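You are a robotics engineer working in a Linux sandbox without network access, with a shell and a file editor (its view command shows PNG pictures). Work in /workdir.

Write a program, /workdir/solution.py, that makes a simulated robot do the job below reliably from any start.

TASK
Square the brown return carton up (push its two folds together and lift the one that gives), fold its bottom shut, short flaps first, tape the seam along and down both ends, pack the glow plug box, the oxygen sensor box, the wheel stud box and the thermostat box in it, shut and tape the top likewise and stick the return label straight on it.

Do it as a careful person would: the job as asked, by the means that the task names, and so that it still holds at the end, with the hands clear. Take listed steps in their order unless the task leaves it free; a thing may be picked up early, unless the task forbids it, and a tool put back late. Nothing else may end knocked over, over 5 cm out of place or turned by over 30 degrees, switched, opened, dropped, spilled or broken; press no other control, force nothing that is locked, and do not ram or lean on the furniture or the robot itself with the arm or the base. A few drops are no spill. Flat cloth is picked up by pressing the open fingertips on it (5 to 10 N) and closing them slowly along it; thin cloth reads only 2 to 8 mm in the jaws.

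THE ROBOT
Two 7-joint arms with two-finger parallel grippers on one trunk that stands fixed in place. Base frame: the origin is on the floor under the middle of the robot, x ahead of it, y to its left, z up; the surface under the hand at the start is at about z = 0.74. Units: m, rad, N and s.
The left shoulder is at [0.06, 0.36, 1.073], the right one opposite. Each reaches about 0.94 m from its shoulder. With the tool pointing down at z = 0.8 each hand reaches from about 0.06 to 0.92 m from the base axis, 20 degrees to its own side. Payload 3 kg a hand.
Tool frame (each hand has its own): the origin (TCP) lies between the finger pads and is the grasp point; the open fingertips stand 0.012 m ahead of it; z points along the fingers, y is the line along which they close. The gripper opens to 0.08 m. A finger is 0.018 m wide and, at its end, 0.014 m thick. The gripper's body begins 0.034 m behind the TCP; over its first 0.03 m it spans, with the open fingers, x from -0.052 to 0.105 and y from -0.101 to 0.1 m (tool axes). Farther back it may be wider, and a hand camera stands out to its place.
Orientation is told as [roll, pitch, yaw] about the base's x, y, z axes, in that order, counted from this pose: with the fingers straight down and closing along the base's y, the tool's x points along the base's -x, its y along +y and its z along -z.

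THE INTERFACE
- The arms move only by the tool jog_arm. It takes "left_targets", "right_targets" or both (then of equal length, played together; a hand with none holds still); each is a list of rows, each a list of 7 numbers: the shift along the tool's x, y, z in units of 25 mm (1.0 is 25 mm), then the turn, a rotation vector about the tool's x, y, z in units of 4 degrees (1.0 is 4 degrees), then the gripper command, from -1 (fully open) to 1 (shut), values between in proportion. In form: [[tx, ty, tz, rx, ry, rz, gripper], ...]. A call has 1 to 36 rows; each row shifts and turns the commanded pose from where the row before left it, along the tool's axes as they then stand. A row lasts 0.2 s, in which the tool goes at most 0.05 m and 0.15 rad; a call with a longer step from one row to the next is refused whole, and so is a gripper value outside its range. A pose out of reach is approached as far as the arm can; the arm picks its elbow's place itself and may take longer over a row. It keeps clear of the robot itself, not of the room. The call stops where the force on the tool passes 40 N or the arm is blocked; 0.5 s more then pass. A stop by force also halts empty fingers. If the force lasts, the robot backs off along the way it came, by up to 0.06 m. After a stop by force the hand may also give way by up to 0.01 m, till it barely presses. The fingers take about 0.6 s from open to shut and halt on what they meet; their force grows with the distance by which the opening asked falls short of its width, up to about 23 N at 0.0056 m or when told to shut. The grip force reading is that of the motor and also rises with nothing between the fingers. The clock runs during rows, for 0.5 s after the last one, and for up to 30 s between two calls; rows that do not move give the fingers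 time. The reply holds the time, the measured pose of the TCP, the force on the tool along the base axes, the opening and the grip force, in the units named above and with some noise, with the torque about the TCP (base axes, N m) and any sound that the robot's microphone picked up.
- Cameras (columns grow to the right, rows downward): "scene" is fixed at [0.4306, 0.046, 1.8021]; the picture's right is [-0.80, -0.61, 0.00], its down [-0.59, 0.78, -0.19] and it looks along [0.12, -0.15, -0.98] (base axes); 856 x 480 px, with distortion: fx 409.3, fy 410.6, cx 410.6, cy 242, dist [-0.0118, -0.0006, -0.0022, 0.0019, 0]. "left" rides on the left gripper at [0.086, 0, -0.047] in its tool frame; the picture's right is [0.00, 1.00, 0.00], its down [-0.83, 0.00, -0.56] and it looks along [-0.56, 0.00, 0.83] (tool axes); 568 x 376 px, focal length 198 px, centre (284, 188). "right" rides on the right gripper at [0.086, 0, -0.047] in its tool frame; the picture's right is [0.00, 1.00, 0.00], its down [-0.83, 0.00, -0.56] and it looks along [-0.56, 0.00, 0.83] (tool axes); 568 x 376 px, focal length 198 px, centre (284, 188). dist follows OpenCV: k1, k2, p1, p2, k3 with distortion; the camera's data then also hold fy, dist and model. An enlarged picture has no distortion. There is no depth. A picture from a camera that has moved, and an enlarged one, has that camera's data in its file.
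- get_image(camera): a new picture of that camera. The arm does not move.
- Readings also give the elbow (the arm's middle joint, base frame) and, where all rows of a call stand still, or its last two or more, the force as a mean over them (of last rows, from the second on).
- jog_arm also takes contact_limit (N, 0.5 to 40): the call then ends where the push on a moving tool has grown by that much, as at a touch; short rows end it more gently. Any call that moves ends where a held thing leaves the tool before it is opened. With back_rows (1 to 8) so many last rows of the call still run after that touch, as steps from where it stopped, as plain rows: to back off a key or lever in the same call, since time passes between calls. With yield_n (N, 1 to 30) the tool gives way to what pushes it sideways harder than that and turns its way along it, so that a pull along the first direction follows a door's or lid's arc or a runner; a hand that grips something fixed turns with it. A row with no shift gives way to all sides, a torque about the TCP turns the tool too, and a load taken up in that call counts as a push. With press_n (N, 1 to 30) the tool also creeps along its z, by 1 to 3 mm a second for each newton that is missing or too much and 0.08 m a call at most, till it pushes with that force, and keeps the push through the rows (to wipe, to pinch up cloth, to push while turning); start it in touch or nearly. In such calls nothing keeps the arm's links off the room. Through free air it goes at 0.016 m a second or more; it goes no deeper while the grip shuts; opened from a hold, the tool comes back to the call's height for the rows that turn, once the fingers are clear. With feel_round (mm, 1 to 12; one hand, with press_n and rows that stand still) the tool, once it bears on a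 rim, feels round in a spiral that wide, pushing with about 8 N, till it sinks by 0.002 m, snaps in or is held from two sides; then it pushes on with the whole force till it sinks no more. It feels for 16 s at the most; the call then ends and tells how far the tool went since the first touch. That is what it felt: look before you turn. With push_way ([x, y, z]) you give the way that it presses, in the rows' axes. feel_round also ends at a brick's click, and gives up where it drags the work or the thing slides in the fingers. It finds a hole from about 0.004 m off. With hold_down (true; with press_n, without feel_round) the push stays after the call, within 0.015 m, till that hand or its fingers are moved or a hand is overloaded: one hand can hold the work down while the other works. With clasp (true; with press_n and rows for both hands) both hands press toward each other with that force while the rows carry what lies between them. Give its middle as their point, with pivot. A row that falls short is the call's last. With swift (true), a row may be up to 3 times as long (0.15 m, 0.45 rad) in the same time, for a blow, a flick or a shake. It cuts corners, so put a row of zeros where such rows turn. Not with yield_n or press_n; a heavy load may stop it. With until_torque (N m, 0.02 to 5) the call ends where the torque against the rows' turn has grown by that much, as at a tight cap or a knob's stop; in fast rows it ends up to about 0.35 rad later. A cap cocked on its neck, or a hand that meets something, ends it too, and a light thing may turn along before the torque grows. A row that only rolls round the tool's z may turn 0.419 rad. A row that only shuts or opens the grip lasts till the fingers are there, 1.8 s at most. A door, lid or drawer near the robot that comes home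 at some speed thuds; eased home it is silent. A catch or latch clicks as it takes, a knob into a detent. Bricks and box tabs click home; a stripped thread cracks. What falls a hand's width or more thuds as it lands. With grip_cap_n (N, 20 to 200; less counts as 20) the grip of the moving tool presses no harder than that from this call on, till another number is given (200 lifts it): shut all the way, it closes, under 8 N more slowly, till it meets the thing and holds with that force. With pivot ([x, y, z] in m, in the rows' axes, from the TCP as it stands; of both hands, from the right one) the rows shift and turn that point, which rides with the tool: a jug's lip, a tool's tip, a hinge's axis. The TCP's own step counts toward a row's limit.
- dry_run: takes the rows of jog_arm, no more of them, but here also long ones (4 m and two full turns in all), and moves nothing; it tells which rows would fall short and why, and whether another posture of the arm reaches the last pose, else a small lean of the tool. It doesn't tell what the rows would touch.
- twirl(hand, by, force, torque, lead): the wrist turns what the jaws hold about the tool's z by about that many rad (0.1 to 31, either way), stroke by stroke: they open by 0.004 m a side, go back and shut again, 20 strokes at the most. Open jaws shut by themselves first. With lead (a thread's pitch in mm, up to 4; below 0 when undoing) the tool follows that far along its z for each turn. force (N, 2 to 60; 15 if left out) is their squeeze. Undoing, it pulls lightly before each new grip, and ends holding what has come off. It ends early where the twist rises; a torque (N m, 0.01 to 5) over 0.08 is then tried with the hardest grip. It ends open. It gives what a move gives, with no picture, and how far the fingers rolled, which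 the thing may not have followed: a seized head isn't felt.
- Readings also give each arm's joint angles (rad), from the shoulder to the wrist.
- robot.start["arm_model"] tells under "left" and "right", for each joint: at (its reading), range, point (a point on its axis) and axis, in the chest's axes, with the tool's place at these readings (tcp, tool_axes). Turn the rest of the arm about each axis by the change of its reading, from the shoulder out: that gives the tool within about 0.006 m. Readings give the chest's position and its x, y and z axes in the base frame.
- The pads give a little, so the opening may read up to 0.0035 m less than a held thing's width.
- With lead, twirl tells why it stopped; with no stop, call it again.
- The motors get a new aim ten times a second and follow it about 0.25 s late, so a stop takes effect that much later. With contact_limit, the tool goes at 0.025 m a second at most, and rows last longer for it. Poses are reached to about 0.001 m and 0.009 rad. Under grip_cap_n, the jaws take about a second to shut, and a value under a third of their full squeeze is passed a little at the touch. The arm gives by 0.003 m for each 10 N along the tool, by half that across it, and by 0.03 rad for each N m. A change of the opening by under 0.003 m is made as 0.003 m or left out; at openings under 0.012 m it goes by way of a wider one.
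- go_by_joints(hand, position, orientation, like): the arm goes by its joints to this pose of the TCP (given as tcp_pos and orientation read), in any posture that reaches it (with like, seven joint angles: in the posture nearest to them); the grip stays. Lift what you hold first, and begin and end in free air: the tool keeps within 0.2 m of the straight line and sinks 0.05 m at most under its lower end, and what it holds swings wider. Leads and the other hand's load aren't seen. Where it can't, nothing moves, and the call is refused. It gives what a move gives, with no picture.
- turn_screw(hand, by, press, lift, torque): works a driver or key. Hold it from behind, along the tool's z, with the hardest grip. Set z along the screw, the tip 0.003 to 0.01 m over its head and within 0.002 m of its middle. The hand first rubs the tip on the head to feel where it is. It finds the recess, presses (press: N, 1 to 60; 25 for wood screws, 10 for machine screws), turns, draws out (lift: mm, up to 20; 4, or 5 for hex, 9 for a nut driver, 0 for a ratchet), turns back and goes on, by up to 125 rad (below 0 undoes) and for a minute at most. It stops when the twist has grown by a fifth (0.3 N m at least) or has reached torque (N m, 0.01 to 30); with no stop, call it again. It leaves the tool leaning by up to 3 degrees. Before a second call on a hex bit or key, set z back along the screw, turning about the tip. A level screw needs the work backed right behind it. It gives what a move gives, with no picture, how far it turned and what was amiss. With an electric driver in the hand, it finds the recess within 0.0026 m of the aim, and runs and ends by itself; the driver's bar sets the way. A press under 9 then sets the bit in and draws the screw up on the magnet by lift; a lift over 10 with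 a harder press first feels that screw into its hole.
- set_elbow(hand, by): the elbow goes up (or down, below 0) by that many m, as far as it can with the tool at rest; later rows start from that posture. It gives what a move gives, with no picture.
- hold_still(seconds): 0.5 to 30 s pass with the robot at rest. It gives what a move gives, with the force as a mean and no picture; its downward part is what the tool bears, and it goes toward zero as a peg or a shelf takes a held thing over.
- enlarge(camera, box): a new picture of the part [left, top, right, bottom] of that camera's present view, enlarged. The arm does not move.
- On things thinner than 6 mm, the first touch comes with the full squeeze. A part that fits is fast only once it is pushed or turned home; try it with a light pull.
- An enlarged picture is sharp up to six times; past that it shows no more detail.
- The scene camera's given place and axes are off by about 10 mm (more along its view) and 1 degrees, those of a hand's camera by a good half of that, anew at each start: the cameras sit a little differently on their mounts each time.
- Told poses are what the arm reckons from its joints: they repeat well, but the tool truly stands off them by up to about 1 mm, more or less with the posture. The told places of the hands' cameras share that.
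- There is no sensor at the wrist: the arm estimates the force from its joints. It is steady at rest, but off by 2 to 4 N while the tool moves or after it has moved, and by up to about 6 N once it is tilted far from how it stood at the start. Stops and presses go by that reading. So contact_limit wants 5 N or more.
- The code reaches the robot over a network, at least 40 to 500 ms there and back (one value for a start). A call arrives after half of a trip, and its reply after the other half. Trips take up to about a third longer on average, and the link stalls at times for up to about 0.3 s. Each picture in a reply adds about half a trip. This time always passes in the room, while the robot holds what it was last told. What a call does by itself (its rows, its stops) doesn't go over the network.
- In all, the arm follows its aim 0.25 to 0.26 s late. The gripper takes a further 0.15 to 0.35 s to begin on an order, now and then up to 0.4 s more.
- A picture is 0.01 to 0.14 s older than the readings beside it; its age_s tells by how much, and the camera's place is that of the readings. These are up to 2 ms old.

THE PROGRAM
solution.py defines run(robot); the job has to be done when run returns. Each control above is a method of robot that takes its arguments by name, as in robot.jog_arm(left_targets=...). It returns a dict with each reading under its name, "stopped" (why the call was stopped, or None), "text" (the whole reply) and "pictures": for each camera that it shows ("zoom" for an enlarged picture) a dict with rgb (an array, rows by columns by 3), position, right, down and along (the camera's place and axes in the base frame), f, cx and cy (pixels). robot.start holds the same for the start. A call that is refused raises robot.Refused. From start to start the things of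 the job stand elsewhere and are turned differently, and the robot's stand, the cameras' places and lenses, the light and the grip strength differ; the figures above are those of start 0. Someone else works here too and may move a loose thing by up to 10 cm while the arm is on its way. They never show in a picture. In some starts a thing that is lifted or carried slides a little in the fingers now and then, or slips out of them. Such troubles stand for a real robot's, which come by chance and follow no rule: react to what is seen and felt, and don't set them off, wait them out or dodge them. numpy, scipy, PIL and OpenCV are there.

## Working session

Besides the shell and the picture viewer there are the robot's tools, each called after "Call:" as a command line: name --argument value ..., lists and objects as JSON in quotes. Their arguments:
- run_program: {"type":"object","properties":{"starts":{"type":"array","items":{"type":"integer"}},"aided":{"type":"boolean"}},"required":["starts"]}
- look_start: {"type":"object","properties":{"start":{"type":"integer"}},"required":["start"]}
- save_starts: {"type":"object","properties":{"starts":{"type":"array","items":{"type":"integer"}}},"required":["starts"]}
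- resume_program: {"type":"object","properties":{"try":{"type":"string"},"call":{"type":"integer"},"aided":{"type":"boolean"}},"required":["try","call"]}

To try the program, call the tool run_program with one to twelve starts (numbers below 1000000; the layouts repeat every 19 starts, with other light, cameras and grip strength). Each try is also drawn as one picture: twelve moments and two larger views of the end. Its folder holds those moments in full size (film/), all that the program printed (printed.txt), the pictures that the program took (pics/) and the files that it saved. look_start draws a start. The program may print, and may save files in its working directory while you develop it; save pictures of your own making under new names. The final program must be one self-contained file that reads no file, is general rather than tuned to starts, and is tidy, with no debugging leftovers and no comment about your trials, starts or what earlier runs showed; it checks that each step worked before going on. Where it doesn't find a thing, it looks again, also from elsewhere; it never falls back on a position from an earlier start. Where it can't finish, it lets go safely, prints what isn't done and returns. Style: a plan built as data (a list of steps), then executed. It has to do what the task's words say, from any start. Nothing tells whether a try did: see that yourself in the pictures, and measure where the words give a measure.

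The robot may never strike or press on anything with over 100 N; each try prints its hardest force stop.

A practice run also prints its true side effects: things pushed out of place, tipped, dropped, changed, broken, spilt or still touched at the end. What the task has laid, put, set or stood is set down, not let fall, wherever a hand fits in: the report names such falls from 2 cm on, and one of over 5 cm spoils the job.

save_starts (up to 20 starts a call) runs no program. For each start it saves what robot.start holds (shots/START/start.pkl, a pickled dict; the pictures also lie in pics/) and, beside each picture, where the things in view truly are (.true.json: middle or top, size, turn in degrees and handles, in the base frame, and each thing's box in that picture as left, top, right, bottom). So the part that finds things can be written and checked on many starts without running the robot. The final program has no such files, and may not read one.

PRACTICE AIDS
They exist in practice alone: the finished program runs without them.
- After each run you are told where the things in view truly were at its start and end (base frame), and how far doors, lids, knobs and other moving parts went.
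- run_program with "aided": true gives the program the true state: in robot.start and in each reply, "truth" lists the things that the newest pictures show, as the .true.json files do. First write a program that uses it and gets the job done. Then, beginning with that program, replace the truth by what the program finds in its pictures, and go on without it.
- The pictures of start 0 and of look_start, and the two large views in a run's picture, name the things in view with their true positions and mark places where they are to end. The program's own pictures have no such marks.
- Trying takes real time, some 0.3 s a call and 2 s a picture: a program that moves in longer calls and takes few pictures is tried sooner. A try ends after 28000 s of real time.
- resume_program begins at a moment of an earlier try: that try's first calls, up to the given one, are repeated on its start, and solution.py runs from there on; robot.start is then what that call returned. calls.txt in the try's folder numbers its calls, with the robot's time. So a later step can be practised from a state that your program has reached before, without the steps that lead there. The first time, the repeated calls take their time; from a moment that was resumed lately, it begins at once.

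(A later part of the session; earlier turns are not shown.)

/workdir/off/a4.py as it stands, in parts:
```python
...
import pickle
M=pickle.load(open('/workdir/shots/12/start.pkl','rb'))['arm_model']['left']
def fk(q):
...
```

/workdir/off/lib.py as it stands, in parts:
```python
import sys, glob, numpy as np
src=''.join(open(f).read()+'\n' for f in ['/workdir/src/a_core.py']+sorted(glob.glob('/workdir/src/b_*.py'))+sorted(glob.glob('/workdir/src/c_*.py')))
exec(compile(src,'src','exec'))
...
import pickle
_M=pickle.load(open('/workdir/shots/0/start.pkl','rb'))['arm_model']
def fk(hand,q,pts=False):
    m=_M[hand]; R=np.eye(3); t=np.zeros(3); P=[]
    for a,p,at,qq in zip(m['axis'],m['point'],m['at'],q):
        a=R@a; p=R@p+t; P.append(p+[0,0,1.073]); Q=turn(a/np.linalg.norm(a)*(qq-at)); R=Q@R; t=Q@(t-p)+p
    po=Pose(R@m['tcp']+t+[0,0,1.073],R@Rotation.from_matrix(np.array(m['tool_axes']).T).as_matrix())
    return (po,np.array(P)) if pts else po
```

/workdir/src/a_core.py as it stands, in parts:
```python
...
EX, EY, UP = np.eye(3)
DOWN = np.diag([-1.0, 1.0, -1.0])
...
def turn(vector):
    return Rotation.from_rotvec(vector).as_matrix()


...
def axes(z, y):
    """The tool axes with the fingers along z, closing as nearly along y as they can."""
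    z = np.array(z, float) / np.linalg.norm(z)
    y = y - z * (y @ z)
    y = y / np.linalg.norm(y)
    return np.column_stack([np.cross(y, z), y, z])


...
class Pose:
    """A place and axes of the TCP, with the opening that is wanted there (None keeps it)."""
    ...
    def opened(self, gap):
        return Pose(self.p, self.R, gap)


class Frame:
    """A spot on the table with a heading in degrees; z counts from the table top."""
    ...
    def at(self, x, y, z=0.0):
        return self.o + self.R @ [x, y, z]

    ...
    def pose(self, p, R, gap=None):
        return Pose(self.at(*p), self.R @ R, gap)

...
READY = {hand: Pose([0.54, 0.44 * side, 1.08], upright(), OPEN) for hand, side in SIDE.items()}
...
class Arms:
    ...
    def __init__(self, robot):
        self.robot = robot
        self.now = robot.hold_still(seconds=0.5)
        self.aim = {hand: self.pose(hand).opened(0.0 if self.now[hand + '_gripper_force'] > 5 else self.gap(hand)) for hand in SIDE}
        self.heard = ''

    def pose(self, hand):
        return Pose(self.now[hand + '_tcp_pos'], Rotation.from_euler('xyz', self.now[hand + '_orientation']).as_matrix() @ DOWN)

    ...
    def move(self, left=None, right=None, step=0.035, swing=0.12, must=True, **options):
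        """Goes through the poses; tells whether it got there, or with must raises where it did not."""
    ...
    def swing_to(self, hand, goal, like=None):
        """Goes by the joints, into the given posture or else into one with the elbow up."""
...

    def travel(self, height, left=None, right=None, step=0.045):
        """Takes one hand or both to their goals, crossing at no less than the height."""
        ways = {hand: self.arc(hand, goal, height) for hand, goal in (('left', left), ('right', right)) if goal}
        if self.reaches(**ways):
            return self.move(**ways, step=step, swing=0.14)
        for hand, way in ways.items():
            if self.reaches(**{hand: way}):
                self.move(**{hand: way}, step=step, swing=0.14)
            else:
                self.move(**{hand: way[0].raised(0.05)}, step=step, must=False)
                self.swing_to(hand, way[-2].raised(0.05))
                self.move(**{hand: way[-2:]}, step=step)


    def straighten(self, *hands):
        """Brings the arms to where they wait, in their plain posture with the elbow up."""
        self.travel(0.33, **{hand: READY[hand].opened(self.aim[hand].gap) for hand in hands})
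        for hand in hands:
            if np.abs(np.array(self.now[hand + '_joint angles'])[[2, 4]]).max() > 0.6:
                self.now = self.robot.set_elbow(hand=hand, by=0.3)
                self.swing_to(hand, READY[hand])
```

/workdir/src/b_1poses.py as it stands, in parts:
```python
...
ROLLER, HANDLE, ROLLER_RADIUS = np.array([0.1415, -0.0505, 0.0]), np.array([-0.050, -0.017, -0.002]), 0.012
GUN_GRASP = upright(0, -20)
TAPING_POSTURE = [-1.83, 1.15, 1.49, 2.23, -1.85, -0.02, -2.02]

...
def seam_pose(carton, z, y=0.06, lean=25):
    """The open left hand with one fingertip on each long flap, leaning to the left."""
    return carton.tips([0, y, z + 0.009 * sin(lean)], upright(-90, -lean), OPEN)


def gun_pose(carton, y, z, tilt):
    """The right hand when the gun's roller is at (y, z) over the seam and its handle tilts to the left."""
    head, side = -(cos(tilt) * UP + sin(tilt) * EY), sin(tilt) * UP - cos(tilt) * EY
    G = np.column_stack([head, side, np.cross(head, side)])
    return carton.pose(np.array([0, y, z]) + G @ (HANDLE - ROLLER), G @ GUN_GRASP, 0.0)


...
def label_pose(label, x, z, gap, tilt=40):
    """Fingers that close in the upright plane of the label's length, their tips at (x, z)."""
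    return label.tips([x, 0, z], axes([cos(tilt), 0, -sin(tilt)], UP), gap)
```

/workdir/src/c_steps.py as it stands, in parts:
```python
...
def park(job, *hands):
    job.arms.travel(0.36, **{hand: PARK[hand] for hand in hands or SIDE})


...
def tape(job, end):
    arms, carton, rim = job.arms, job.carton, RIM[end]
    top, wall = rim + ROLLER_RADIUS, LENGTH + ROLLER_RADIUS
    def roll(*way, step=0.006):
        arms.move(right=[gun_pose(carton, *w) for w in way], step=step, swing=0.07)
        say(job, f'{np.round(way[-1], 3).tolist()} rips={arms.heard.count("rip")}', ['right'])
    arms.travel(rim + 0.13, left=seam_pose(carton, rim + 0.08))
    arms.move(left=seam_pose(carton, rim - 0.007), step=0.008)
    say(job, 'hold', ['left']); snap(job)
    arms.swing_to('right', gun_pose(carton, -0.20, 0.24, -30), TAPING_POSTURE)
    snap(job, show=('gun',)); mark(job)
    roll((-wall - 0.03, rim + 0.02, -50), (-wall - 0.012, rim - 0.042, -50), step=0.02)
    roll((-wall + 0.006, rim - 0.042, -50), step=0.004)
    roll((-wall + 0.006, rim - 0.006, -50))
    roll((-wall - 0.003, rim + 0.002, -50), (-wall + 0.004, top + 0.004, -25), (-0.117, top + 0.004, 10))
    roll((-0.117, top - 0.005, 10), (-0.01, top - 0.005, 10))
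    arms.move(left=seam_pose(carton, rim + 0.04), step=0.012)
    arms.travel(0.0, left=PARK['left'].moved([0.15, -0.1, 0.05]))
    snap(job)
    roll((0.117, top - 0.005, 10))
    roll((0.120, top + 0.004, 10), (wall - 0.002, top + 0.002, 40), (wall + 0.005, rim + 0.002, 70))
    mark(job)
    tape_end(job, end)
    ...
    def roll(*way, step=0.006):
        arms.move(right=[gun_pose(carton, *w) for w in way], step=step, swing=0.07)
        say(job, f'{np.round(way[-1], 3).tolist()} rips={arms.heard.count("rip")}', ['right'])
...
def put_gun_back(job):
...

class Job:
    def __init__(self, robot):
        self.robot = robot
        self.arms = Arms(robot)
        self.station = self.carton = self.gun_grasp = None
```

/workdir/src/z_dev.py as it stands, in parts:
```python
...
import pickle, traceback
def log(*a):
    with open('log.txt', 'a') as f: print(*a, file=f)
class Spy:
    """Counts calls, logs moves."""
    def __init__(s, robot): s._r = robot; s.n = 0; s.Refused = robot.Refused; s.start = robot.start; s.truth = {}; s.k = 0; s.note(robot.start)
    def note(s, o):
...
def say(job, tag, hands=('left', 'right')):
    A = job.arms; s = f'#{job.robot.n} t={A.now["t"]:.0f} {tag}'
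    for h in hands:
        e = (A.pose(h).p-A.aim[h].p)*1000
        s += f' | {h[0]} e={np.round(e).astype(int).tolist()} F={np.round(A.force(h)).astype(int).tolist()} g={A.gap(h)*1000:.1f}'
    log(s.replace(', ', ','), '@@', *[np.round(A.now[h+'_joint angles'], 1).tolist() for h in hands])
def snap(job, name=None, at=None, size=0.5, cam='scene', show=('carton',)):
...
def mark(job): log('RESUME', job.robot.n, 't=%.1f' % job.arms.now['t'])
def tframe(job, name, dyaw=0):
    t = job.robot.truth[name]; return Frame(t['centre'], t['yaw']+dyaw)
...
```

```bash
cd /workdir/off; cat > a5.py <<'E'
from lib import *
def gunpts(po):
    G=po.R@GUN_GRASP.T
    return [po.p+G@(np.array(x)-HANDLE) for x in (ROLLER,[-0.153,-0.017,0])]
q0=np.array([-0.16,0.0,0,2.1,0,1.05,-0.16]); q1=np.array(TAPING_POSTURE)
def mid(k):
    q=q0+(q1-q0)*k; tgt=np.array([0.58,-0.5,1.14])
    r=least_squares(lambda x: np.r_[10*(fk('right',x).p-tgt),x-q],q); return np.round(r.x,2)
Q=[q0,mid(0.33),mid(0.67),q1]
for a,b in zip(Q,Q[1:]):
    print(a,b)
    for k in np.linspace(0,1,5):
        po,P=fk('right',a+(b-a)*k,True); print('   ',po.p,Rotation.from_matrix(po.R@DOWN).as_euler('xyz'),*gunpts(po),'elbow',P[3])
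E
python3 a5.py; grep -h "" ../dev/e15.py
```

```text
[-0.16  0.    0.    2.1   0.    1.05 -0.16] [-0.66 -0.16  0.5   2.18 -0.59  0.9  -0.77]
    [ 0.6  -0.45  1.06] [0.   0.01 0.  ] [ 0.78 -0.48  0.99] [ 0.5  -0.45  1.1 ] elbow [ 0.14 -0.37  1.39]
    [ 0.59 -0.47  1.08] [-0.14 -0.    0.23] [ 0.78 -0.47  1.02] [ 0.5  -0.48  1.11] elbow [ 0.13 -0.37  1.39]
    [ 0.59 -0.48  1.09] [-0.29  0.05  0.45] [ 0.78 -0.45  1.03] [ 0.5  -0.51  1.14] elbow [ 0.12 -0.36  1.39]
    [ 0.59 -0.5   1.11] [-0.41  0.17  0.66] [ 0.76 -0.44  1.04] [ 0.52 -0.54  1.16] elbow [ 0.11 -0.35  1.4 ]
    [ 0.6  -0.51  1.13] [-0.51  0.34  0.85] [ 0.75 -0.43  1.04] [ 0.53 -0.55  1.2 ] elbow [ 0.1  -0.34  1.4 ]
[-0.66 -0.16  0.5   2.18 -0.59  0.9  -0.77] [-1.92  0.94  1.51  2.36 -1.36 -0.12 -1.41]
    [ 0.6  -0.51  1.13] [-0.51  0.34  0.85] [ 0.75 -0.43  1.04] [ 0.53 -0.55  1.2 ] elbow [ 0.1  -0.34  1.4 ]
    [ 0.62 -0.52  1.01] [-0.35  0.34  1.22] [ 0.72 -0.4   0.9 ] [ 0.58 -0.59  1.07] elbow [ 0.16 -0.41  1.38]
    [ 0.63 -0.5   0.94] [-0.38  0.14  1.54] [ 0.69 -0.33  0.87] [ 0.61 -0.59  0.99] elbow [ 0.17 -0.5   1.35]
    [ 0.64 -0.48  0.98] [-0.7  -0.02  1.79] [ 0.67 -0.28  0.96] [ 0.64 -0.57  1.01] elbow [ 0.13 -0.58  1.31]
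    [ 0.62 -0.5   1.12] [-1.22  0.05  1.93] [ 0.62 -0.3   1.12] [ 0.62 -0.6   1.14] elbow [ 0.05 -0.63  1.26]
[-1.92  0.94  1.51  2.36 -1.36 -0.12 -1.41] [-1.83  1.15  1.49  2.23 -1.85 -0.02 -2.02]
    [ 0.62 -0.5   1.12] [-1.22  0.05  1.93] [ 0.62 -0.3   1.12] [ 0.62 -0.6   1.14] elbow [ 0.05 -0.63  1.26]
    [ 0.62 -0.5   1.12] [-1.22  0.28  2.02] [ 0.61 -0.31  1.08] [ 0.63 -0.59  1.16] elbow [ 0.05 -0.64  1.24]
    [ 0.62 -0.49  1.12] [-1.2   0.51  2.12] [ 0.6  -0.32  1.04] [ 0.63 -0.58  1.18] elbow [ 0.06 -0.65  1.23]
    [ 0.63 -0.49  1.12] [-1.15  0.73  2.22] [ 0.6  -0.34  1.  ] [ 0.64 -0.56  1.19] elbow [ 0.06 -0.66  1.21]
    [ 0.63 -0.49  1.11] [-1.04  0.95  2.36] [ 0.61 -0.37  0.96] [ 0.64 -0.55  1.2 ] elbow [ 0.06 -0.66  1.2 ]
CANDS=[(0, 20, [-1.968, 0.578, 1.823, 2.285, 1.81, 0.206, 1.198]), (0, 20, [1.879, 0.181, -2.247, 2.357, 1.969, 0.818, 1.486]), (0, 20, [-1.825, 1.152, 1.49, 2.235, -1.85, -0.015, -2.021]), (0, 20, [-1.772, 0.973, 1.757, 2.091, 2.329, -0.155, 0.394]), (0, 20, [-1.762, 0.988, 1.481, 2.056, -2.501, -0.165, -1.216]), (0, 20, [-1.859, 0.947, 1.573, 2.502, -0.377, -0.254, -3.305]), (0, 20, [-1.811, 1.099, 1.825, 2.422, 0.912, -0.28, 1.773]), (1, 30, [1.596, 0.257, -2.01, 2.31, 1.731, 0.906, -1.427]), (1, 30, [-2.089, 0.403, 1.887, 2.315, 1.356, 0.347, -1.408]), (1, 30, [-1.889, 1.067, 1.58, 2.377, -0.922, 0.102, 0.298]), (1, 30, [-1.932, 0.798, 1.783, 2.428, 0.539, 0.031, -0.852]), (1, 30, [-1.642, 0.981, 1.664, 1.875, 2.679, -0.414, -3.133])]
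def tp(C, top):
    d = C.R[:, 1]; G = lambda y, z, psi: gun_pose(C.p(0, y, z), d, psi)
    return [G(-0.17, top+0.03, -48), G(-0.15, top-0.04, -48), G(-0.135, top+0.005, -48), G(-0.125, top+0.02, -20), G(-0.115, top+0.012, 10), G(0, top+0.012, 10), G(0.12, top+0.012, 10),
            G(0.135, top+0.015, 40), G(0.14, top, 70), G(0.135, top-0.045, 70), G(0.17, top-0.02, 60), G(0.22, top+0.08, 45)]
def run(robot):
    global GRASP
    import re
    b = Bot(robot)
    b.go(left=([0.3, 0.6, 1.2], rot_of([0, 0, 0])), quiet=True)
    for flip, pitch, q in CANDS:
        GRASP = rot_of([0, -pitch*D, 0])@Rz(np.pi*flip)
        C = Fr([0.58, -0.2], 10*D); p, R, _ = gun_pose(C.p(0, -0.17, 0.22), C.R[:, 1], -30); t = b.last['t']
        try: b.last = robot.go_by_joints(hand='right', position=list(map(float, p)), orientation=list(map(float, rpy_of(R))), like=q); b.cmd['right'] = (p, R)
        except robot.Refused as e: log(flip, q, 'REFUSED', str(e)[:150]); continue
        log(flip, np.round(q, 1).tolist(), 'got', np.round(b.last['right_joint angles'], 1).tolist(), 'dt %.1f' % (b.last['t']-t))
        for top in (0.109, 0.1885):
            s = ''
            for a in (0, 10, 20):
                for xs in (0.54, 0.63):
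                    for ys in (-0.26, -0.2, -0.14):
                        r = dry(b, right=tp(Fr([xs, ys], a*D), top)); m = re.search(r'short: row (\d+)', r)
                        s += '.' if 'every row' in r else ('B' if 'meet' in r else '0123456789abc'[int(m.group(1))] if m else '?')
                    s += ' '
                s += '| '
            log('   ', top, s)
```

```bash
cd /workdir/off; cat > a5.py <<'E'
from lib import *
def gunpts(po):
    G=po.R@GUN_GRASP.T
    return [po.p+G@(np.array(x)-HANDLE) for x in (ROLLER,[-0.153,-0.017,0])]
q0=np.array([-0.2,0.0,0,2.0,0,1.15,-0.2]); q1=np.array(TAPING_POSTURE)
def res(x):
    Q=[q0,*x.reshape(-1,7),q1]; r=[]
    for a,b in zip(Q,Q[1:]):
        r+=list(0.02*(b-a))
        for k in (0,0.25,0.5,0.75): r+=list((fk('right',a+(b-a)*k).p-[0.58,-0.5,1.11])*[0.5,0.5,1])
    return r
for n in (1,2):
  x=least_squares(res,np.concatenate([q0+(q1-q0)*(k+1)/(n+1) for k in range(n)])).x.round(2)
  Q=[q0,*x.reshape(-1,7),q1]
  for a,b in zip(Q,Q[1:]):
    print(a,b)
    for k in np.linspace(0,1,5):
        po,P=fk('right',a+(b-a)*k,True); print('   ',po.p,Rotation.from_matrix(po.R@DOWN).as_euler('xyz'),*gunpts(po),'elbow',P[3])
E
python3 a5.py
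```

```text
[-0.2   0.    0.    2.    0.    1.15 -0.2 ] [-1.87 -0.18  1.91  2.19 -1.23  1.33 -1.11]
    [ 0.6  -0.47  1.1 ] [0.   0.01 0.  ] [ 0.78 -0.5   1.03] [ 0.51 -0.47  1.13] elbow [ 0.14 -0.38  1.39]
    [ 0.58 -0.48  1.1 ] [-0.24  0.19  0.39] [ 0.75 -0.46  1.01] [ 0.49 -0.51  1.15] elbow [ 0.13 -0.36  1.39]
    [ 0.57 -0.5   1.11] [-0.39  0.54  0.71] [ 0.7  -0.45  0.98] [ 0.51 -0.53  1.19] elbow [ 0.13 -0.34  1.39]
    [ 0.57 -0.51  1.11] [-0.33  0.97  1.09] [ 0.64 -0.48  0.94] [ 0.55 -0.52  1.21] elbow [ 0.14 -0.32  1.39]
    [ 0.59 -0.5   1.1 ] [0.62 1.27 2.24] [ 0.59 -0.52  0.91] [ 0.6  -0.49  1.2 ] elbow [ 0.16 -0.3   1.38]
[-1.87 -0.18  1.91  2.19 -1.23  1.33 -1.11] [-1.83  1.15  1.49  2.23 -1.85 -0.02 -2.02]
    [ 0.59 -0.5   1.1 ] [0.62 1.27 2.24] [ 0.59 -0.52  0.91] [ 0.6  -0.49  1.2 ] elbow [ 0.16 -0.3   1.38]
    [ 0.63 -0.52  1.1 ] [0.2  0.97 2.22] [ 0.62 -0.47  0.91] [ 0.65 -0.53  1.2 ] elbow [ 0.13 -0.41  1.39]
    [ 0.65 -0.52  1.1 ] [-0.14  0.82  2.34] [ 0.63 -0.43  0.93] [ 0.68 -0.55  1.2 ] elbow [ 0.1  -0.52  1.36]
    [ 0.66 -0.51  1.11] [-0.53  0.83  2.44] [ 0.62 -0.4   0.95] [ 0.68 -0.55  1.2 ] elbow [ 0.08 -0.6   1.29]
    [ 0.63 -0.49  1.11] [-1.04  0.95  2.36] [ 0.61 -0.37  0.96] [ 0.64 -0.55  1.2 ] elbow [ 0.06 -0.66  1.2 ]
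[-0.2   0.    0.    2.    0.    1.15 -0.2 ] [-0.81 -0.38  0.52  2.6  -0.6   0.17 -0.81]
    [ 0.6  -0.47  1.1 ] [0.   0.01 0.  ] [ 0.78 -0.5   1.03] [ 0.51 -0.47  1.13] elbow [ 0.14 -0.38  1.39]
    [ 0.6 -0.5  1.1] [-0.2  -0.11  0.22] [ 0.79 -0.5   1.07] [ 0.5  -0.51  1.13] elbow [ 0.11 -0.37  1.4 ]
    [ 0.59 -0.51  1.11] [-0.43 -0.13  0.5 ] [ 0.78 -0.47  1.09] [ 0.5  -0.54  1.13] elbow [ 0.09 -0.35  1.4 ]
    [ 0.58 -0.51  1.11] [-0.64 -0.04  0.78] [ 0.75 -0.42  1.09] [ 0.5  -0.56  1.14] elbow [ 0.07 -0.33  1.4 ]
    [ 0.56 -0.49  1.1 ] [-0.77  0.14  1.06] [ 0.71 -0.37  1.06] [ 0.49 -0.56  1.14] elbow [ 0.05 -0.29  1.39]
[-0.81 -0.38  0.52  2.6  -0.6   0.17 -0.81] [-1.98 -0.15  1.29  2.38 -1.45 -0.77 -1.41]
    [ 0.56 -0.49  1.1 ] [-0.77  0.14  1.06] [ 0.71 -0.37  1.06] [ 0.49 -0.56  1.14] elbow [ 0.05 -0.29  1.39]
    [ 0.59 -0.5   1.11] [-0.85  0.33  1.33] [ 0.7  -0.36  1.03] [ 0.54 -0.58  1.16] elbow [ 0.09 -0.3   1.39]
    [ 0.6  -0.51  1.11] [-0.85  0.49  1.62] [ 0.66 -0.35  1.01] [ 0.58 -0.58  1.17] elbow [ 0.12 -0.32  1.39]
    [ 0.59 -0.51  1.11] [-0.82  0.61  1.94] [ 0.61 -0.35  0.99] [ 0.59 -0.58  1.18] elbow [ 0.14 -0.34  1.39]
    [ 0.57 -0.5   1.11] [-0.8   0.7   2.26] [ 0.54 -0.36  0.98] [ 0.58 -0.56  1.19] elbow [ 0.14 -0.37  1.39]
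[-1.98 -0.15  1.29  2.38 -1.45 -0.77 -1.41] [-1.83  1.15  1.49  2.23 -1.85 -0.02 -2.02]
    [ 0.57 -0.5   1.11] [-0.8   0.7   2.26] [ 0.54 -0.36  0.98] [ 0.58 -0.56  1.19] elbow [ 0.14 -0.37  1.39]
    [ 0.58 -0.5   1.11] [-0.84  0.73  2.34] [ 0.55 -0.36  0.97] [ 0.6  -0.56  1.19] elbow [ 0.11 -0.46  1.38]
    [ 0.6  -0.49  1.11] [-0.89  0.8   2.4 ] [ 0.56 -0.36  0.97] [ 0.62 -0.55  1.19] elbow [ 0.08 -0.54  1.34]
    [ 0.61 -0.49  1.11] [-0.96  0.88  2.41] [ 0.58 -0.36  0.97] [ 0.63 -0.54  1.2 ] elbow [ 0.07 -0.61  1.28]
    [ 0.63 -0.49  1.11] [-1.04  0.95  2.36] [ 0.61 -0.37  0.96] [ 0.64 -0.55  1.2 ] elbow [ 0.06 -0.66  1.2 ]
```

```bash
cd /workdir/src; python3 - <<'E'
import re
s=open('a_core.py').read()
s=s.replace('''    def travel(self, height''','''    def take_posture(self, hand, angles):
        """Goes by the joints to these joint angles."""
        model, R, t = self.model[hand], np.eye(3), np.zeros(3)
        for axis, point, zero, angle in zip(model['axis'], model['point'], model['at'], angles):
            axis, point = R @ axis, R @ point + t
            Q = turn(axis / np.linalg.norm(axis) * (angle - zero))
            R, t = Q @ R, Q @ (t - point) + point
        _, y, z = np.array(model['tool_axes'])
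        self.swing_to(hand, Pose(R @ model['tcp'] + t + self.now['chest position'], R @ axes(z, y)), angles)

    def travel(self, height''')
s=s.replace("        self.robot = robot\n        self.now","        self.robot, self.model = robot, robot.start['arm_model']\n        self.now")
s=s.replace("step=step)\n\n\n    def straighten","step=step)\n\n    def straighten")
open('a_core.py','w').write(s)
s=open('b_1poses.py').read()
s=s.replace("TAPING_POSTURE = [-1.83, 1.15, 1.49, 2.23, -1.85, -0.02, -2.02]","""WAY_TO_TAPING = [[-0.2, 0.0, 0.0, 2.0, 0.0, 1.15, -0.2], [-1.87, -0.18, 1.91, 2.19, -1.23, 1.33, -1.11],
                 [-1.83, 1.15, 1.49, 2.23, -1.85, -0.02, -2.02]]""")
open('b_1poses.py','w').write(s)
s=open('c_steps.py').read()
s=s.replace("""    arms.travel(rim + 0.13, left=seam_pose(carton, rim + 0.08))
""","""    arms.travel(0.33, right=READY['right'].opened(0.0), step=0.03)
    for angles in WAY_TO_TAPING:
        arms.take_posture('right', angles)
        say(job, 'posture', ['right'])
    arms.travel(rim + 0.13, left=seam_pose(carton, rim + 0.08))
""")
s=s.replace("""    arms.swing_to('right', gun_pose(carton, -0.20, 0.24, -30), TAPING_POSTURE)
""","""    roll((-0.20, 0.24, -30), step=0.02)
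""")
s=s.replace('''class Job:''','''def take_label(job, label):
    arms = job.arms
    arms.travel(0.25, left=label_pose(label, -0.10, 0.2, 0.024))
    arms.move(left=label_pose(label, -0.07, 0.082, 0.024), step=0.02)
    arms.move(left=label_pose(label, -0.040, 0.075, 0.024), step=0.008)
    arms.move(left=[label_pose(label, -0.040, z, gap) for z, gap in ((0.076, 0.012), (0.078, 0.0), (0.080, 0.0), (0.082, 0.0), (0.082, 0.0))])
    say(job, 'label', ['left']); snap(job, 'l0', label.at(-0.03, 0, 0.08), 0.25, show=('label',))
    arms.move(left=[label_pose(label, x, z, 0.0) for x, z in ((-0.05, 0.095), (-0.06, 0.13))], step=0.005)
    arms.move(left=label_pose(label, -0.06, 0.22, 0.0), step=0.012)
    say(job, 'peeled', ['left']); snap(job, 'l1', label.at(-0.03, 0, 0.15), 0.3, show=('label',))


class Job:''')
open('c_steps.py','w').write(s)
s=open('z_dev.py').read()
s=s.replace("s.start = robot.start;","s.start = dict(robot.start); s.start.setdefault('arm_model', ARM_MODEL);")
import pickle
M=pickle.load(open('/workdir/shots/12/start.pkl','rb'))['arm_model']
s=s.replace("def log(*a):","ARM_MODEL = %r\ndef log(*a):"%({h:{k:M[h][k] for k in ('axis','point','at','tcp','tool_axes')} for h in ('left','right')},))
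open('z_dev.py','w').write(s)
E
cat > t2.py <<'E'
def script(job):
    job.station = job.carton = Frame([0.596, -0.182], 10)
    job.gun_grasp = Frame(job.carton.at(0.084,-0.438), 29).pose(HANDLE + UP * 0.029, GUN_GRASP, 0.056)
    tape(job, 'top'); put_gun_back(job); job.arms.straighten('left', 'right'); park(job); mark(job)
    snap(job, 'taped', job.carton.at(0, 0, 0.1), 0.4, show=('gun', 'carton', 'label'))
    take_label(job, tframe(job, 'return label', 90)); mark(job)
E
./B t2.py; python3 - <<'E'
import json,glob
for f in glob.glob('/workdir/shots/12/pics/*scene*.true.json'):
    j=json.load(open(f)); print(j.keys())
    for t in j['things']: print({k:v for k,v in t.items() if k!='box'})
E
```

```text
dict_keys(['time_s', 'things'])
{'name': 'brown return carton', 'centre': [0.596, -0.26, 0.742], 'size': [0.24, 0.101, 0.004], 'yaw': -98.0, 'tilt': 0, 'foot_top_z': [0.74, 0.743]}
{'name': 'glow plug box', 'centre': [0.579, 0.056, 0.754], 'size': [0.1, 0.042, 0.028], 'yaw': -21.0, 'tilt': 0, 'foot_top_z': [0.74, 0.768]}
{'name': 'brown return carton inside', 'top': [0.552, -0.253, 0.828], 'size': [0.228, 0.158], 'yaw': -98.0}
{'name': 'oxygen sensor box', 'centre': [0.533, 0.187, 0.762], 'size': [0.09, 0.05, 0.045], 'yaw': 28.0, 'tilt': 0, 'foot_top_z': [0.74, 0.785]}
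{'name': 'wheel stud box', 'centre': [0.679, -0.04, 0.76], 'size': [0.05, 0.06, 0.04], 'yaw': 98.0, 'tilt': 0, 'foot_top_z': [0.74, 0.78]}
{'name': 'thermostat box', 'centre': [0.667, 0.234, 0.765], 'size': [0.056, 0.056, 0.05], 'yaw': -20.0, 'tilt': 0, 'foot_top_z': [0.74, 0.79]}
{'name': 'return label', 'centre': [0.792, 0.004, 0.815], 'size': [0.076, 0.114, 0.0], 'yaw': -116.0, 'tilt': 0, 'foot_top_z': [0.814, 0.816]}
{'name': 'brown return carton left wall', 'centre': [0.601, -0.225, 0.749], 'moves': 'turns', 'axis': [-0.99, 0.15, 0.0], 'pivot': [0.589, -0.309, 0.75], 'now': 2.0, 'shut_open': [90.0, 0.0]}
{'name': 'brown return carton left bottom flap', 'centre': [0.512, -0.212, 0.749], 'handles': [[0.474, -0.234, 0.75]], 'moves': 'turns', 'axis': [-0.15, -0.99, 0.03], 'pivot': [0.555, -0.218, 0.749], 'now': 0.0, 'shut_open': [90.0, 0.0]}
{'name': 'brown return carton front bottom flap', 'centre': [0.503, -0.246, 0.742], 'handles': [[0.475, -0.202, 0.742]], 'moves': 'turns', 'axis': [0.15, 0.99, 0.0], 'pivot': [0.546, -0.252, 0.742], 'now': 0.0, 'shut_open': [90.0, 0.0]}
{'name': 'brown return carton back wall', 'centre': [0.571, -0.428, 0.752], 'moves': 'turns', 'axis': [-0.99, 0.15, 0.0], 'pivot': [0.554, -0.547, 0.75], 'now': 178.0, 'shut_open': [90.0, 0.0]}
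{'name': 'brown return carton back bottom flap', 'centre': [0.479, -0.414, 0.752], 'handles': [[0.438, -0.448, 0.752]], 'moves': 'turns', 'axis': [-0.15, -0.99, 0.0], 'pivot': [0.521, -0.421, 0.752], 'now': 0.0, 'shut_open': [90.0, 0.0]}
{'name': 'brown return carton left top flap', 'centre': [0.69, -0.238, 0.749], 'handles': [[0.725, -0.243, 0.749]], 'moves': 'turns', 'axis': [0.15, 0.99, -0.03], 'pivot': [0.648, -0.232, 0.749], 'now': 0.0, 'shut_open': [90.0, 0.0]}
{'name': 'brown return carton front top flap', 'centre': [0.689, -0.274, 0.742], 'handles': [[0.723, -0.279, 0.742]], 'moves': 'turns', 'axis': [-0.15, -0.99, 0.0], 'pivot': [0.646, -0.267, 0.742], 'now': 0.0, 'shut_open': [90.0, 0.0]}
{'name': 'brown return carton back top flap', 'centre': [0.664, -0.442, 0.752], 'handles': [[0.699, -0.447, 0.752]], 'moves': 'turns', 'axis': [0.15, 0.99, 0.0], 'pivot': [0.621, -0.435, 0.752], 'now': 0.0, 'shut_open': [90.0, 0.0]}
{'name': 'label feeder', 'centre': [0.815, -0.007, 0.777], 'size': [0.12, 0.118, 0.075], 'yaw': -116.0, 'tilt': 0, 'foot_top_z': [0.74, 0.815]}
```

Call:
resume_program --try "065" --call 319 --aided true

```text
refused: try: one of 054_start12, 055_start12, 056_start12, 057_start12, 058_start12, 059_start12, 060_start12, 061_start12, 062_start12, 063_start12, 064_start12, 065_start12
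```

```bash
/workdir/dev/L -v | cut -c1-200
```

```text
#3   S  red=[84,-438,29]/29/0
#8 t=573 gun | r e=[0,-2,0] F=[-2,1,-6] g=22.1 @@ [-0.8, 0.9, 0.4, 1.7, 0.0, 0.5, -1.1]
RESUME 9 t=575.5
#12 t=584 hold | l e=[2,0,8] F=[-2,1,15] g=78.5 @@ [0.2, 0.7, 0.5, 1.8, -0.1, 0.3, -0.8]
#13   S  bbf=90 btf=90 carton=[87,-2,52]/-80/90 fbf=90 ftf=89 lbf=90 ltf=90 lw=91 rtf=90
   REFUSED go_by_joints it found no way there; nothing moved
#15   S  red=[2,-314,338]/99/91
RESUME 15 t=591.4
#16 t=595 [-0.148,0.061,-50.0] rips=0 | r e=[0,0,0] F=[-1,4,-7] g=22.1 @@ [-0.5, 0.4, 0.1, 2.2, 2.1, 1.0, 1.3]
#17   !jog_arm heard: rip
#17 t=596 [-0.13,0.061,-50.0] rips=1 | r e=[0,-4,1] F=[0,-2,-7] g=22.1 @@ [-0.5, 0.4, 0.1, 2.3, 2.2, 1.0, 1.2]
#18   !jog_arm heard: rip
#18 t=598 [-0.13,0.097,-50.0] rips=1 | r e=[0,-2,0] F=[1,1,-7] g=22.4 @@ [-0.5, 0.3, 0.1, 2.3, 2.1, 1.0, 1.3]
#19   !jog_arm heard: rip
#20 t=608 [-0.117,0.119,10.0] rips=1 | r e=[-1,-1,0] F=[0,2,-7] g=22.1 @@ [-1.2, -0.4, 1.3, 2.4, 2.9, 0.4, 0.4]
#21   !jog_arm heard: rip, rip
#21 t=612 [-0.01,0.11,10.0] rips=2 | r e=[-1,0,7] F=[-1,1,11] g=23.1 @@ [-1.1, -0.9, 1.5, 2.4, 2.9, 0.3, 1.0]
#25   S  bbf=90 btf=90 carton=[87,-2,52]/-80/90 fbf=90 ftf=90 ltf=90 lw=91 rtf=90
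#26   !jog_arm heard: rip, rip, rip, rip
#26 t=624 [0.117,0.11,10.0] rips=4 | r e=[-1,-1,7] F=[-1,-1,15] g=23.1 @@ [-1.1, -1.2, 1.7, 2.2, 2.6, 0.1, 1.5]
#27   !jog_arm right hand out of reach, approached as far as the arm can: row 36 (row 36: joint 5, 6 at its end (1 is at the shoulder); short by 0.007 m and 0.035 rad)
594, in tape
    roll((0.120, top + 0.004, 10), (wall - 0.002, top + 0.002, 40), (wall + 0.005, rim + 0.002, 70))
    ~~~~^^^^^^^^^^^^^^^^^^^^^^^^^^^^^^^^^^^^^^^^^^^^^^^^^^^^^^^^^^^^^^^^^^^^^^^^^^^^^^^^^^^^^^^^^^^^
  File "solution.py", line 578, in roll
    arms.move(right=[gun_pose(carton, *w) for w in way], step=step, swing=0.07)
    ~~~~~~~~~^^^^^^^^^^^^^^^^^^^^^^^^^^^^^^^^^^^^^^^^^^^^^^^^^^^^^^^^^^^^^^^^^^
  File "solution.py", line 188, in move
    raise Trouble('a move was cut short: ' + why)
<run_path>.Trouble: a move was cut short: right hand out of reach, approached as far as the arm can: row 36 (row 36: joint 5, 6 at its end (1 is at the shoulder); short by 0.007 m and 0.035 rad)

END 27
offset 310 (065_start12)
```

Call:
resume_program --try "065_start12" --call 319 --aided true

```text
start 12: the program ran to its end; ended at 589 s after 6 calls; force stops 5, the hardest at 53 N; side effects: pr studs was dropped, not set down; wheel stud box was let fall 23 cm into its place; picture: runs/066_start12/film.png
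truly, at the start (base frame, m): brown return carton middle [0.596, -0.26, 0.742], turned -98.0 degrees; glow plug box middle [0.579, 0.056, 0.754], turned -21.0 degrees; brown return carton inside top [0.552, -0.253, 0.828], turned -98.0 degrees; oxygen sensor box middle [0.533, 0.187, 0.762], turned 28.0 degrees; wheel stud box middle [0.679, -0.04, 0.76], turned 98.0 degrees; thermostat box middle [0.667, 0.234, 0.765], turned -20.0 degrees; return label middle [0.792, 0.004, 0.815], turned -116.0 degrees; brown return carton left wall middle [0.601, -0.225, 0.749], turned to 2.0 degrees (shut 90.0, open 0.0); brown return carton left bottom flap middle [0.512, -0.212, 0.749], turned to 0.0 degrees (shut 90.0, open 0.0); brown return carton front bottom flap middle [0.503, -0.246, 0.742], turned to 0.0 degrees (shut 90.0, open 0.0); brown return carton back wall middle [0.571, -0.428, 0.752], turned to 178.0 degrees (shut 90.0, open 0.0); brown return carton back bottom flap middle [0.479, -0.414, 0.752], turned to 0.0 degrees (shut 90.0, open 0.0); brown return carton left top flap middle [0.69, -0.238, 0.749], turned to 0.0 degrees (shut 90.0, open 0.0); brown return carton front top flap middle [0.689, -0.274, 0.742], turned to 0.0 degrees (shut 90.0, open 0.0); brown return carton back top flap middle [0.664, -0.442, 0.752], turned to 0.0 degrees (shut 90.0, open 0.0); label feeder middle [0.815, -0.007, 0.777], turned -116.0 degrees
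truly, at the end (base frame, m): brown return carton middle [0.687, -0.182, 0.792], turned -86.0 degrees; glow plug box middle [0.596, -0.112, 0.761], turned -177.0 degrees; brown return carton inside top [0.601, -0.188, 0.748], turned -86.0 degrees; oxygen sensor box middle [0.59, -0.261, 0.77], turned 0.0 degrees; wheel stud box middle [0.539, -0.195, 0.768], turned -176.0 degrees; thermostat box middle [0.667, 0.239, 0.765], turned -18.0 degrees; return label middle [0.792, 0.004, 0.815], turned -116.0 degrees; brown return carton back top flap middle [0.477, -0.195, 0.866], turned to -58.0 degrees (shut 90.0, open 0.0); brown return carton back wall middle [0.514, -0.192, 0.792], turned to 89.2 degrees (shut 90.0, open 0.0); brown return carton right top flap middle [0.611, -0.339, 0.87], turned to -44.5 degrees (shut 90.0, open 0.0); brown return carton left top flap middle [0.59, -0.035, 0.869], turned to -45.4 degrees (shut 90.0, open 0.0); brown return carton back bottom flap middle [0.557, -0.189, 0.742], turned to 90.0 degrees (shut 90.0, open 0.0); brown return carton right wall middle [0.609, -0.309, 0.792], turned to 90.8 degrees (shut 90.0, open 0.0); brown return carton left wall middle [0.592, -0.066, 0.792], turned to 90.8 degrees (shut 90.0, open 0.0); brown return carton front top flap middle [0.716, -0.18, 0.875], turned to -41.5 degrees (shut 90.0, open 0.0); brown return carton right bottom flap middle [0.607, -0.266, 0.745], turned to 89.7 degrees (shut 90.0, open 0.0)
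truly, parts that move: brown return carton left wall turns from 90 (shut) to 0 (open) degrees: 2 at the start, 2 to 133.8 on the way, 90.8 at the end; brown return carton left bottom flap turns from 90 (shut) to 0 (open) degrees: 0 at the start, -0.3 to 146 on the way, 89.7 at the end; brown return carton front bottom flap turns from 90 (shut) to 0 (open) degrees: 0 at the start, 0 to 90.3 on the way, 90 at the end; brown return carton back wall turns from 90 (shut) to 0 (open) degrees: 178 at the start, 46.2 to 178 on the way, 89.2 at the end; brown return carton back bottom flap turns from 90 (shut) to 0 (open) degrees: 0 at the start, 0 to 90.3 on the way, 90 at the end; brown return carton left top flap turns from 90 (shut) to 0 (open) degrees: 0 at the start, -83.8 to 1.3 on the way, -45.4 at the end; brown return carton front top flap turns from 90 (shut) to 0 (open) degrees: 0 at the start, -72.5 to 1.6 on the way, -41.5 at the end; brown return carton back top flap turns from 90 (shut) to 0 (open) degrees: 0 at the start, -99.1 to 3 on the way, -58 at the end
```

```bash
/workdir/dev/L -v | cut -c1-200
```

```text
#4 t=589 posture | r e=[0,0,0] F=[1,0,-3] g=0.0 @@ [-0.5, 0.0, 0.3, 2.0, -0.0, 1.2, -0.2]
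   REFUSED go_by_joints it found no way there; nothing moved
   REFUSED go_by_joints it found no way there; nothing moved
f.swing_to(hand, Pose(R @ model['tcp'] + t + self.now['chest position'], R @ axes(z, y)), angles)
    ~~~~~~~~~~~~~^^^^^^^^^^^^^^^^^^^^^^^^^^^^^^^^^^^^^^^^^^^^^^^^^^^^^^^^^^^^^^^^^^^^^^^^^^^^^^^^^^^^^^^
  File "solution.py", line 215, in swing_to
    self.now = self.robot.go_by_joints(**where)
               ~~~~~~~~~~~~~~~~~~~~~~~^^^^^^^^^
  File "solution.py", line 721, in call
    try: o = getattr(s._r, name)(**kw)
             ~~~~~~~~~~~~~~~~~~~^^^^^^
           ~~~~~~~~~~~~^^
Refused: it found no way there; nothing moved

END 4
offset 319 (066_start12)
```

```bash
cd /workdir/src; cat > t2.py <<'E'
def script(job):
    A = job.arms
    park(job, 'left')
    for way in (WAY_TO_TAPING, [WAY_TO_TAPING[0], [-1.03,-0.09,0.95,2.1,-0.61,1.24,-0.65], WAY_TO_TAPING[1], [-1.85,0.48,1.7,2.21,-1.54,0.65,-1.56], WAY_TO_TAPING[2]]):
        A.straighten('right')
        for q in way:
            try: A.take_posture('right', q)
            except Exception as e: log('no', e)
            say(job, f'{q} {np.round(A.pose("right").p,3)}', ['right'])
E
./B t2.py
```

```text
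(no output)
```

Call:
run_program --starts '[31]' --aided true

```text
start 31: the program ran to its end; ended at 38 s after 17 calls; force stops 0; side effects: none; picture: runs/067_start31/film.png
truly, at the start (base frame, m): brown return carton middle [0.596, -0.26, 0.742], turned -98.0 degrees; glow plug box middle [0.579, 0.056, 0.754], turned -21.0 degrees; brown return carton inside top [0.552, -0.253, 0.828], turned -98.0 degrees; oxygen sensor box middle [0.533, 0.187, 0.762], turned 28.0 degrees; wheel stud box middle [0.679, -0.04, 0.76], turned 98.0 degrees; thermostat box middle [0.667, 0.234, 0.765], turned -20.0 degrees; return label middle [0.792, 0.004, 0.815], turned -116.0 degrees; brown return carton back wall middle [0.571, -0.428, 0.752], turned to 178.0 degrees (shut 90.0, open 0.0); brown return carton back bottom flap middle [0.478, -0.414, 0.752], turned to 0.0 degrees (shut 90.0, open 0.0); brown return carton back top flap middle [0.664, -0.442, 0.752], turned to 0.0 degrees (shut 90.0, open 0.0); brown return carton front bottom flap middle [0.503, -0.246, 0.742], turned to 0.0 degrees (shut 90.0, open 0.0); brown return carton left wall middle [0.601, -0.225, 0.749], turned to 2.0 degrees (shut 90.0, open 0.0); brown return carton left bottom flap middle [0.512, -0.212, 0.749], turned to 0.0 degrees (shut 90.0, open 0.0); brown return carton front top flap middle [0.689, -0.274, 0.742], turned to 0.0 degrees (shut 90.0, open 0.0); brown return carton left top flap middle [0.69, -0.238, 0.749], turned to 0.0 degrees (shut 90.0, open 0.0); red tape gun middle [0.75, -0.601, 0.769], turned 29.0 degrees
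truly, at the end (base frame, m): brown return carton middle [0.596, -0.26, 0.742], turned -98.0 degrees; glow plug box middle [0.579, 0.056, 0.754], turned -21.0 degrees; brown return carton inside top [0.552, -0.253, 0.828], turned -98.0 degrees; oxygen sensor box middle [0.533, 0.187, 0.762], turned 28.0 degrees; wheel stud box middle [0.679, -0.04, 0.76], turned 98.0 degrees; thermostat box middle [0.667, 0.234, 0.765], turned -20.0 degrees; return label middle [0.792, 0.004, 0.815], turned -116.0 degrees; brown return carton back top flap middle [0.664, -0.442, 0.752], turned to 0.0 degrees (shut 90.0, open 0.0); brown return carton back wall middle [0.571, -0.428, 0.752], turned to 178.0 degrees (shut 90.0, open 0.0); red tape gun middle [0.75, -0.601, 0.769], turned 29.0 degrees; brown return carton back bottom flap middle [0.478, -0.414, 0.752], turned to 0.0 degrees (shut 90.0, open 0.0); brown return carton front top flap middle [0.689, -0.274, 0.742], turned to 0.0 degrees (shut 90.0, open 0.0); brown return carton left top flap middle [0.69, -0.238, 0.749], turned to 0.0 degrees (shut 90.0, open 0.0)
truly, parts that move: brown return carton back wall turns from 90 (shut) to 0 (open) degrees: 178 at the start, 178 to 178 on the way, 178 at the end; brown return carton back bottom flap turns from 90 (shut) to 0 (open) degrees: 0 at the start, 0 to 0 on the way, 0 at the end; brown return carton back top flap turns from 90 (shut) to 0 (open) degrees: 0 at the start, 0 to 0 on the way, 0 at the end; brown return carton front bottom flap turns from 90 (shut) to 0 (open) degrees: 0 at the start, 0 to 0 on the way, 0 at the end; brown return carton left wall turns from 90 (shut) to 0 (open) degrees: 2 at the start, 2 to 2 on the way, 2 at the end; brown return carton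 left bottom flap turns from 90 (shut) to 0 (open) degrees: 0 at the start, 0 to 0 on the way, 0 at the end; brown return carton front top flap turns from 90 (shut) to 0 (open) degrees: 0 at the start, 0 to 0 on the way, 0 at the end; brown return carton left top flap turns from 90 (shut) to 0 (open) degrees: 0 at the start, 0 to 0 on the way, 0 at the end
```

```bash
/workdir/dev/L -v | cut -c1-200
```

```text
#6 t=8 [-0.2,0.0,0.0,2.0,0.0,1.15,-0.2] [ 0.601 -0.47   1.096] | r e=[0,0,0] F=[0,0,0] g=80.0 @@ [-0.1, 0.0, -0.1, 2.0, 0.0, 1.2, -0.2]
#7 t=12 [-1.87,-0.18,1.91,2.19,-1.23,1.33,-1.11] [ 0.586 -0.504  1.103] | r e=[0,0,0] F=[4,2,-4] g=80.0 @@ [-1.8, -0.2, 1.8, 2.2, -1.2, 1.3, -1.1]
#8 t=15 [-1.83,1.15,1.49,2.23,-1.85,-0.02,-2.02] [ 0.633 -0.495  1.111] | r e=[0,0,0] F=[-1,-1,-4] g=80.0 @@ [-1.8, 1.1, 1.5, 2.2, -1.9, -0.0, -2.0]
#11   !set_elbow right hand out of reach, approached as far as the arm can: row 1
#13 t=30 [-0.2,0.0,0.0,2.0,0.0,1.15,-0.2] [ 0.602 -0.47   1.097] | r e=[0,0,0] F=[1,-1,-2] g=80.0 @@ [-0.2, 0.0, 0.0, 2.0, 0.0, 1.2, -0.2]
#14 t=32 [-1.03,-0.09,0.95,2.1,-0.61,1.24,-0.65] [ 0.566 -0.496  1.105] | r e=[0,0,-1] F=[2,4,-2] g=80.0 @@ [-1.0, -0.1, 0.9, 2.1, -0.6, 1.2, -0.6]
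#15 t=34 [-1.87,-0.18,1.91,2.19,-1.23,1.33,-1.11] [ 0.586 -0.503  1.103] | r e=[0,0,0] F=[2,1,-2] g=80.0 @@ [-1.8, -0.2, 1.8, 2.2, -1.2, 1.3, -1.1]
#16 t=36 [-1.85,0.48,1.7,2.21,-1.54,0.65,-1.56] [ 0.655 -0.519  1.104] | r e=[0,0,0] F=[3,4,-1] g=80.0 @@ [-1.9, 0.5, 1.7, 2.2, -1.5, 0.6, -1.6]
#17 t=38 [-1.83,1.15,1.49,2.23,-1.85,-0.02,-2.02] [ 0.632 -0.495  1.111] | r e=[-1,0,0] F=[-2,1,-1] g=80.0 @@ [-1.8, 1.1, 1.5, 2.2, -1.9, -0.0, -2.0]
END 17
offset 0 (067_start31)
```

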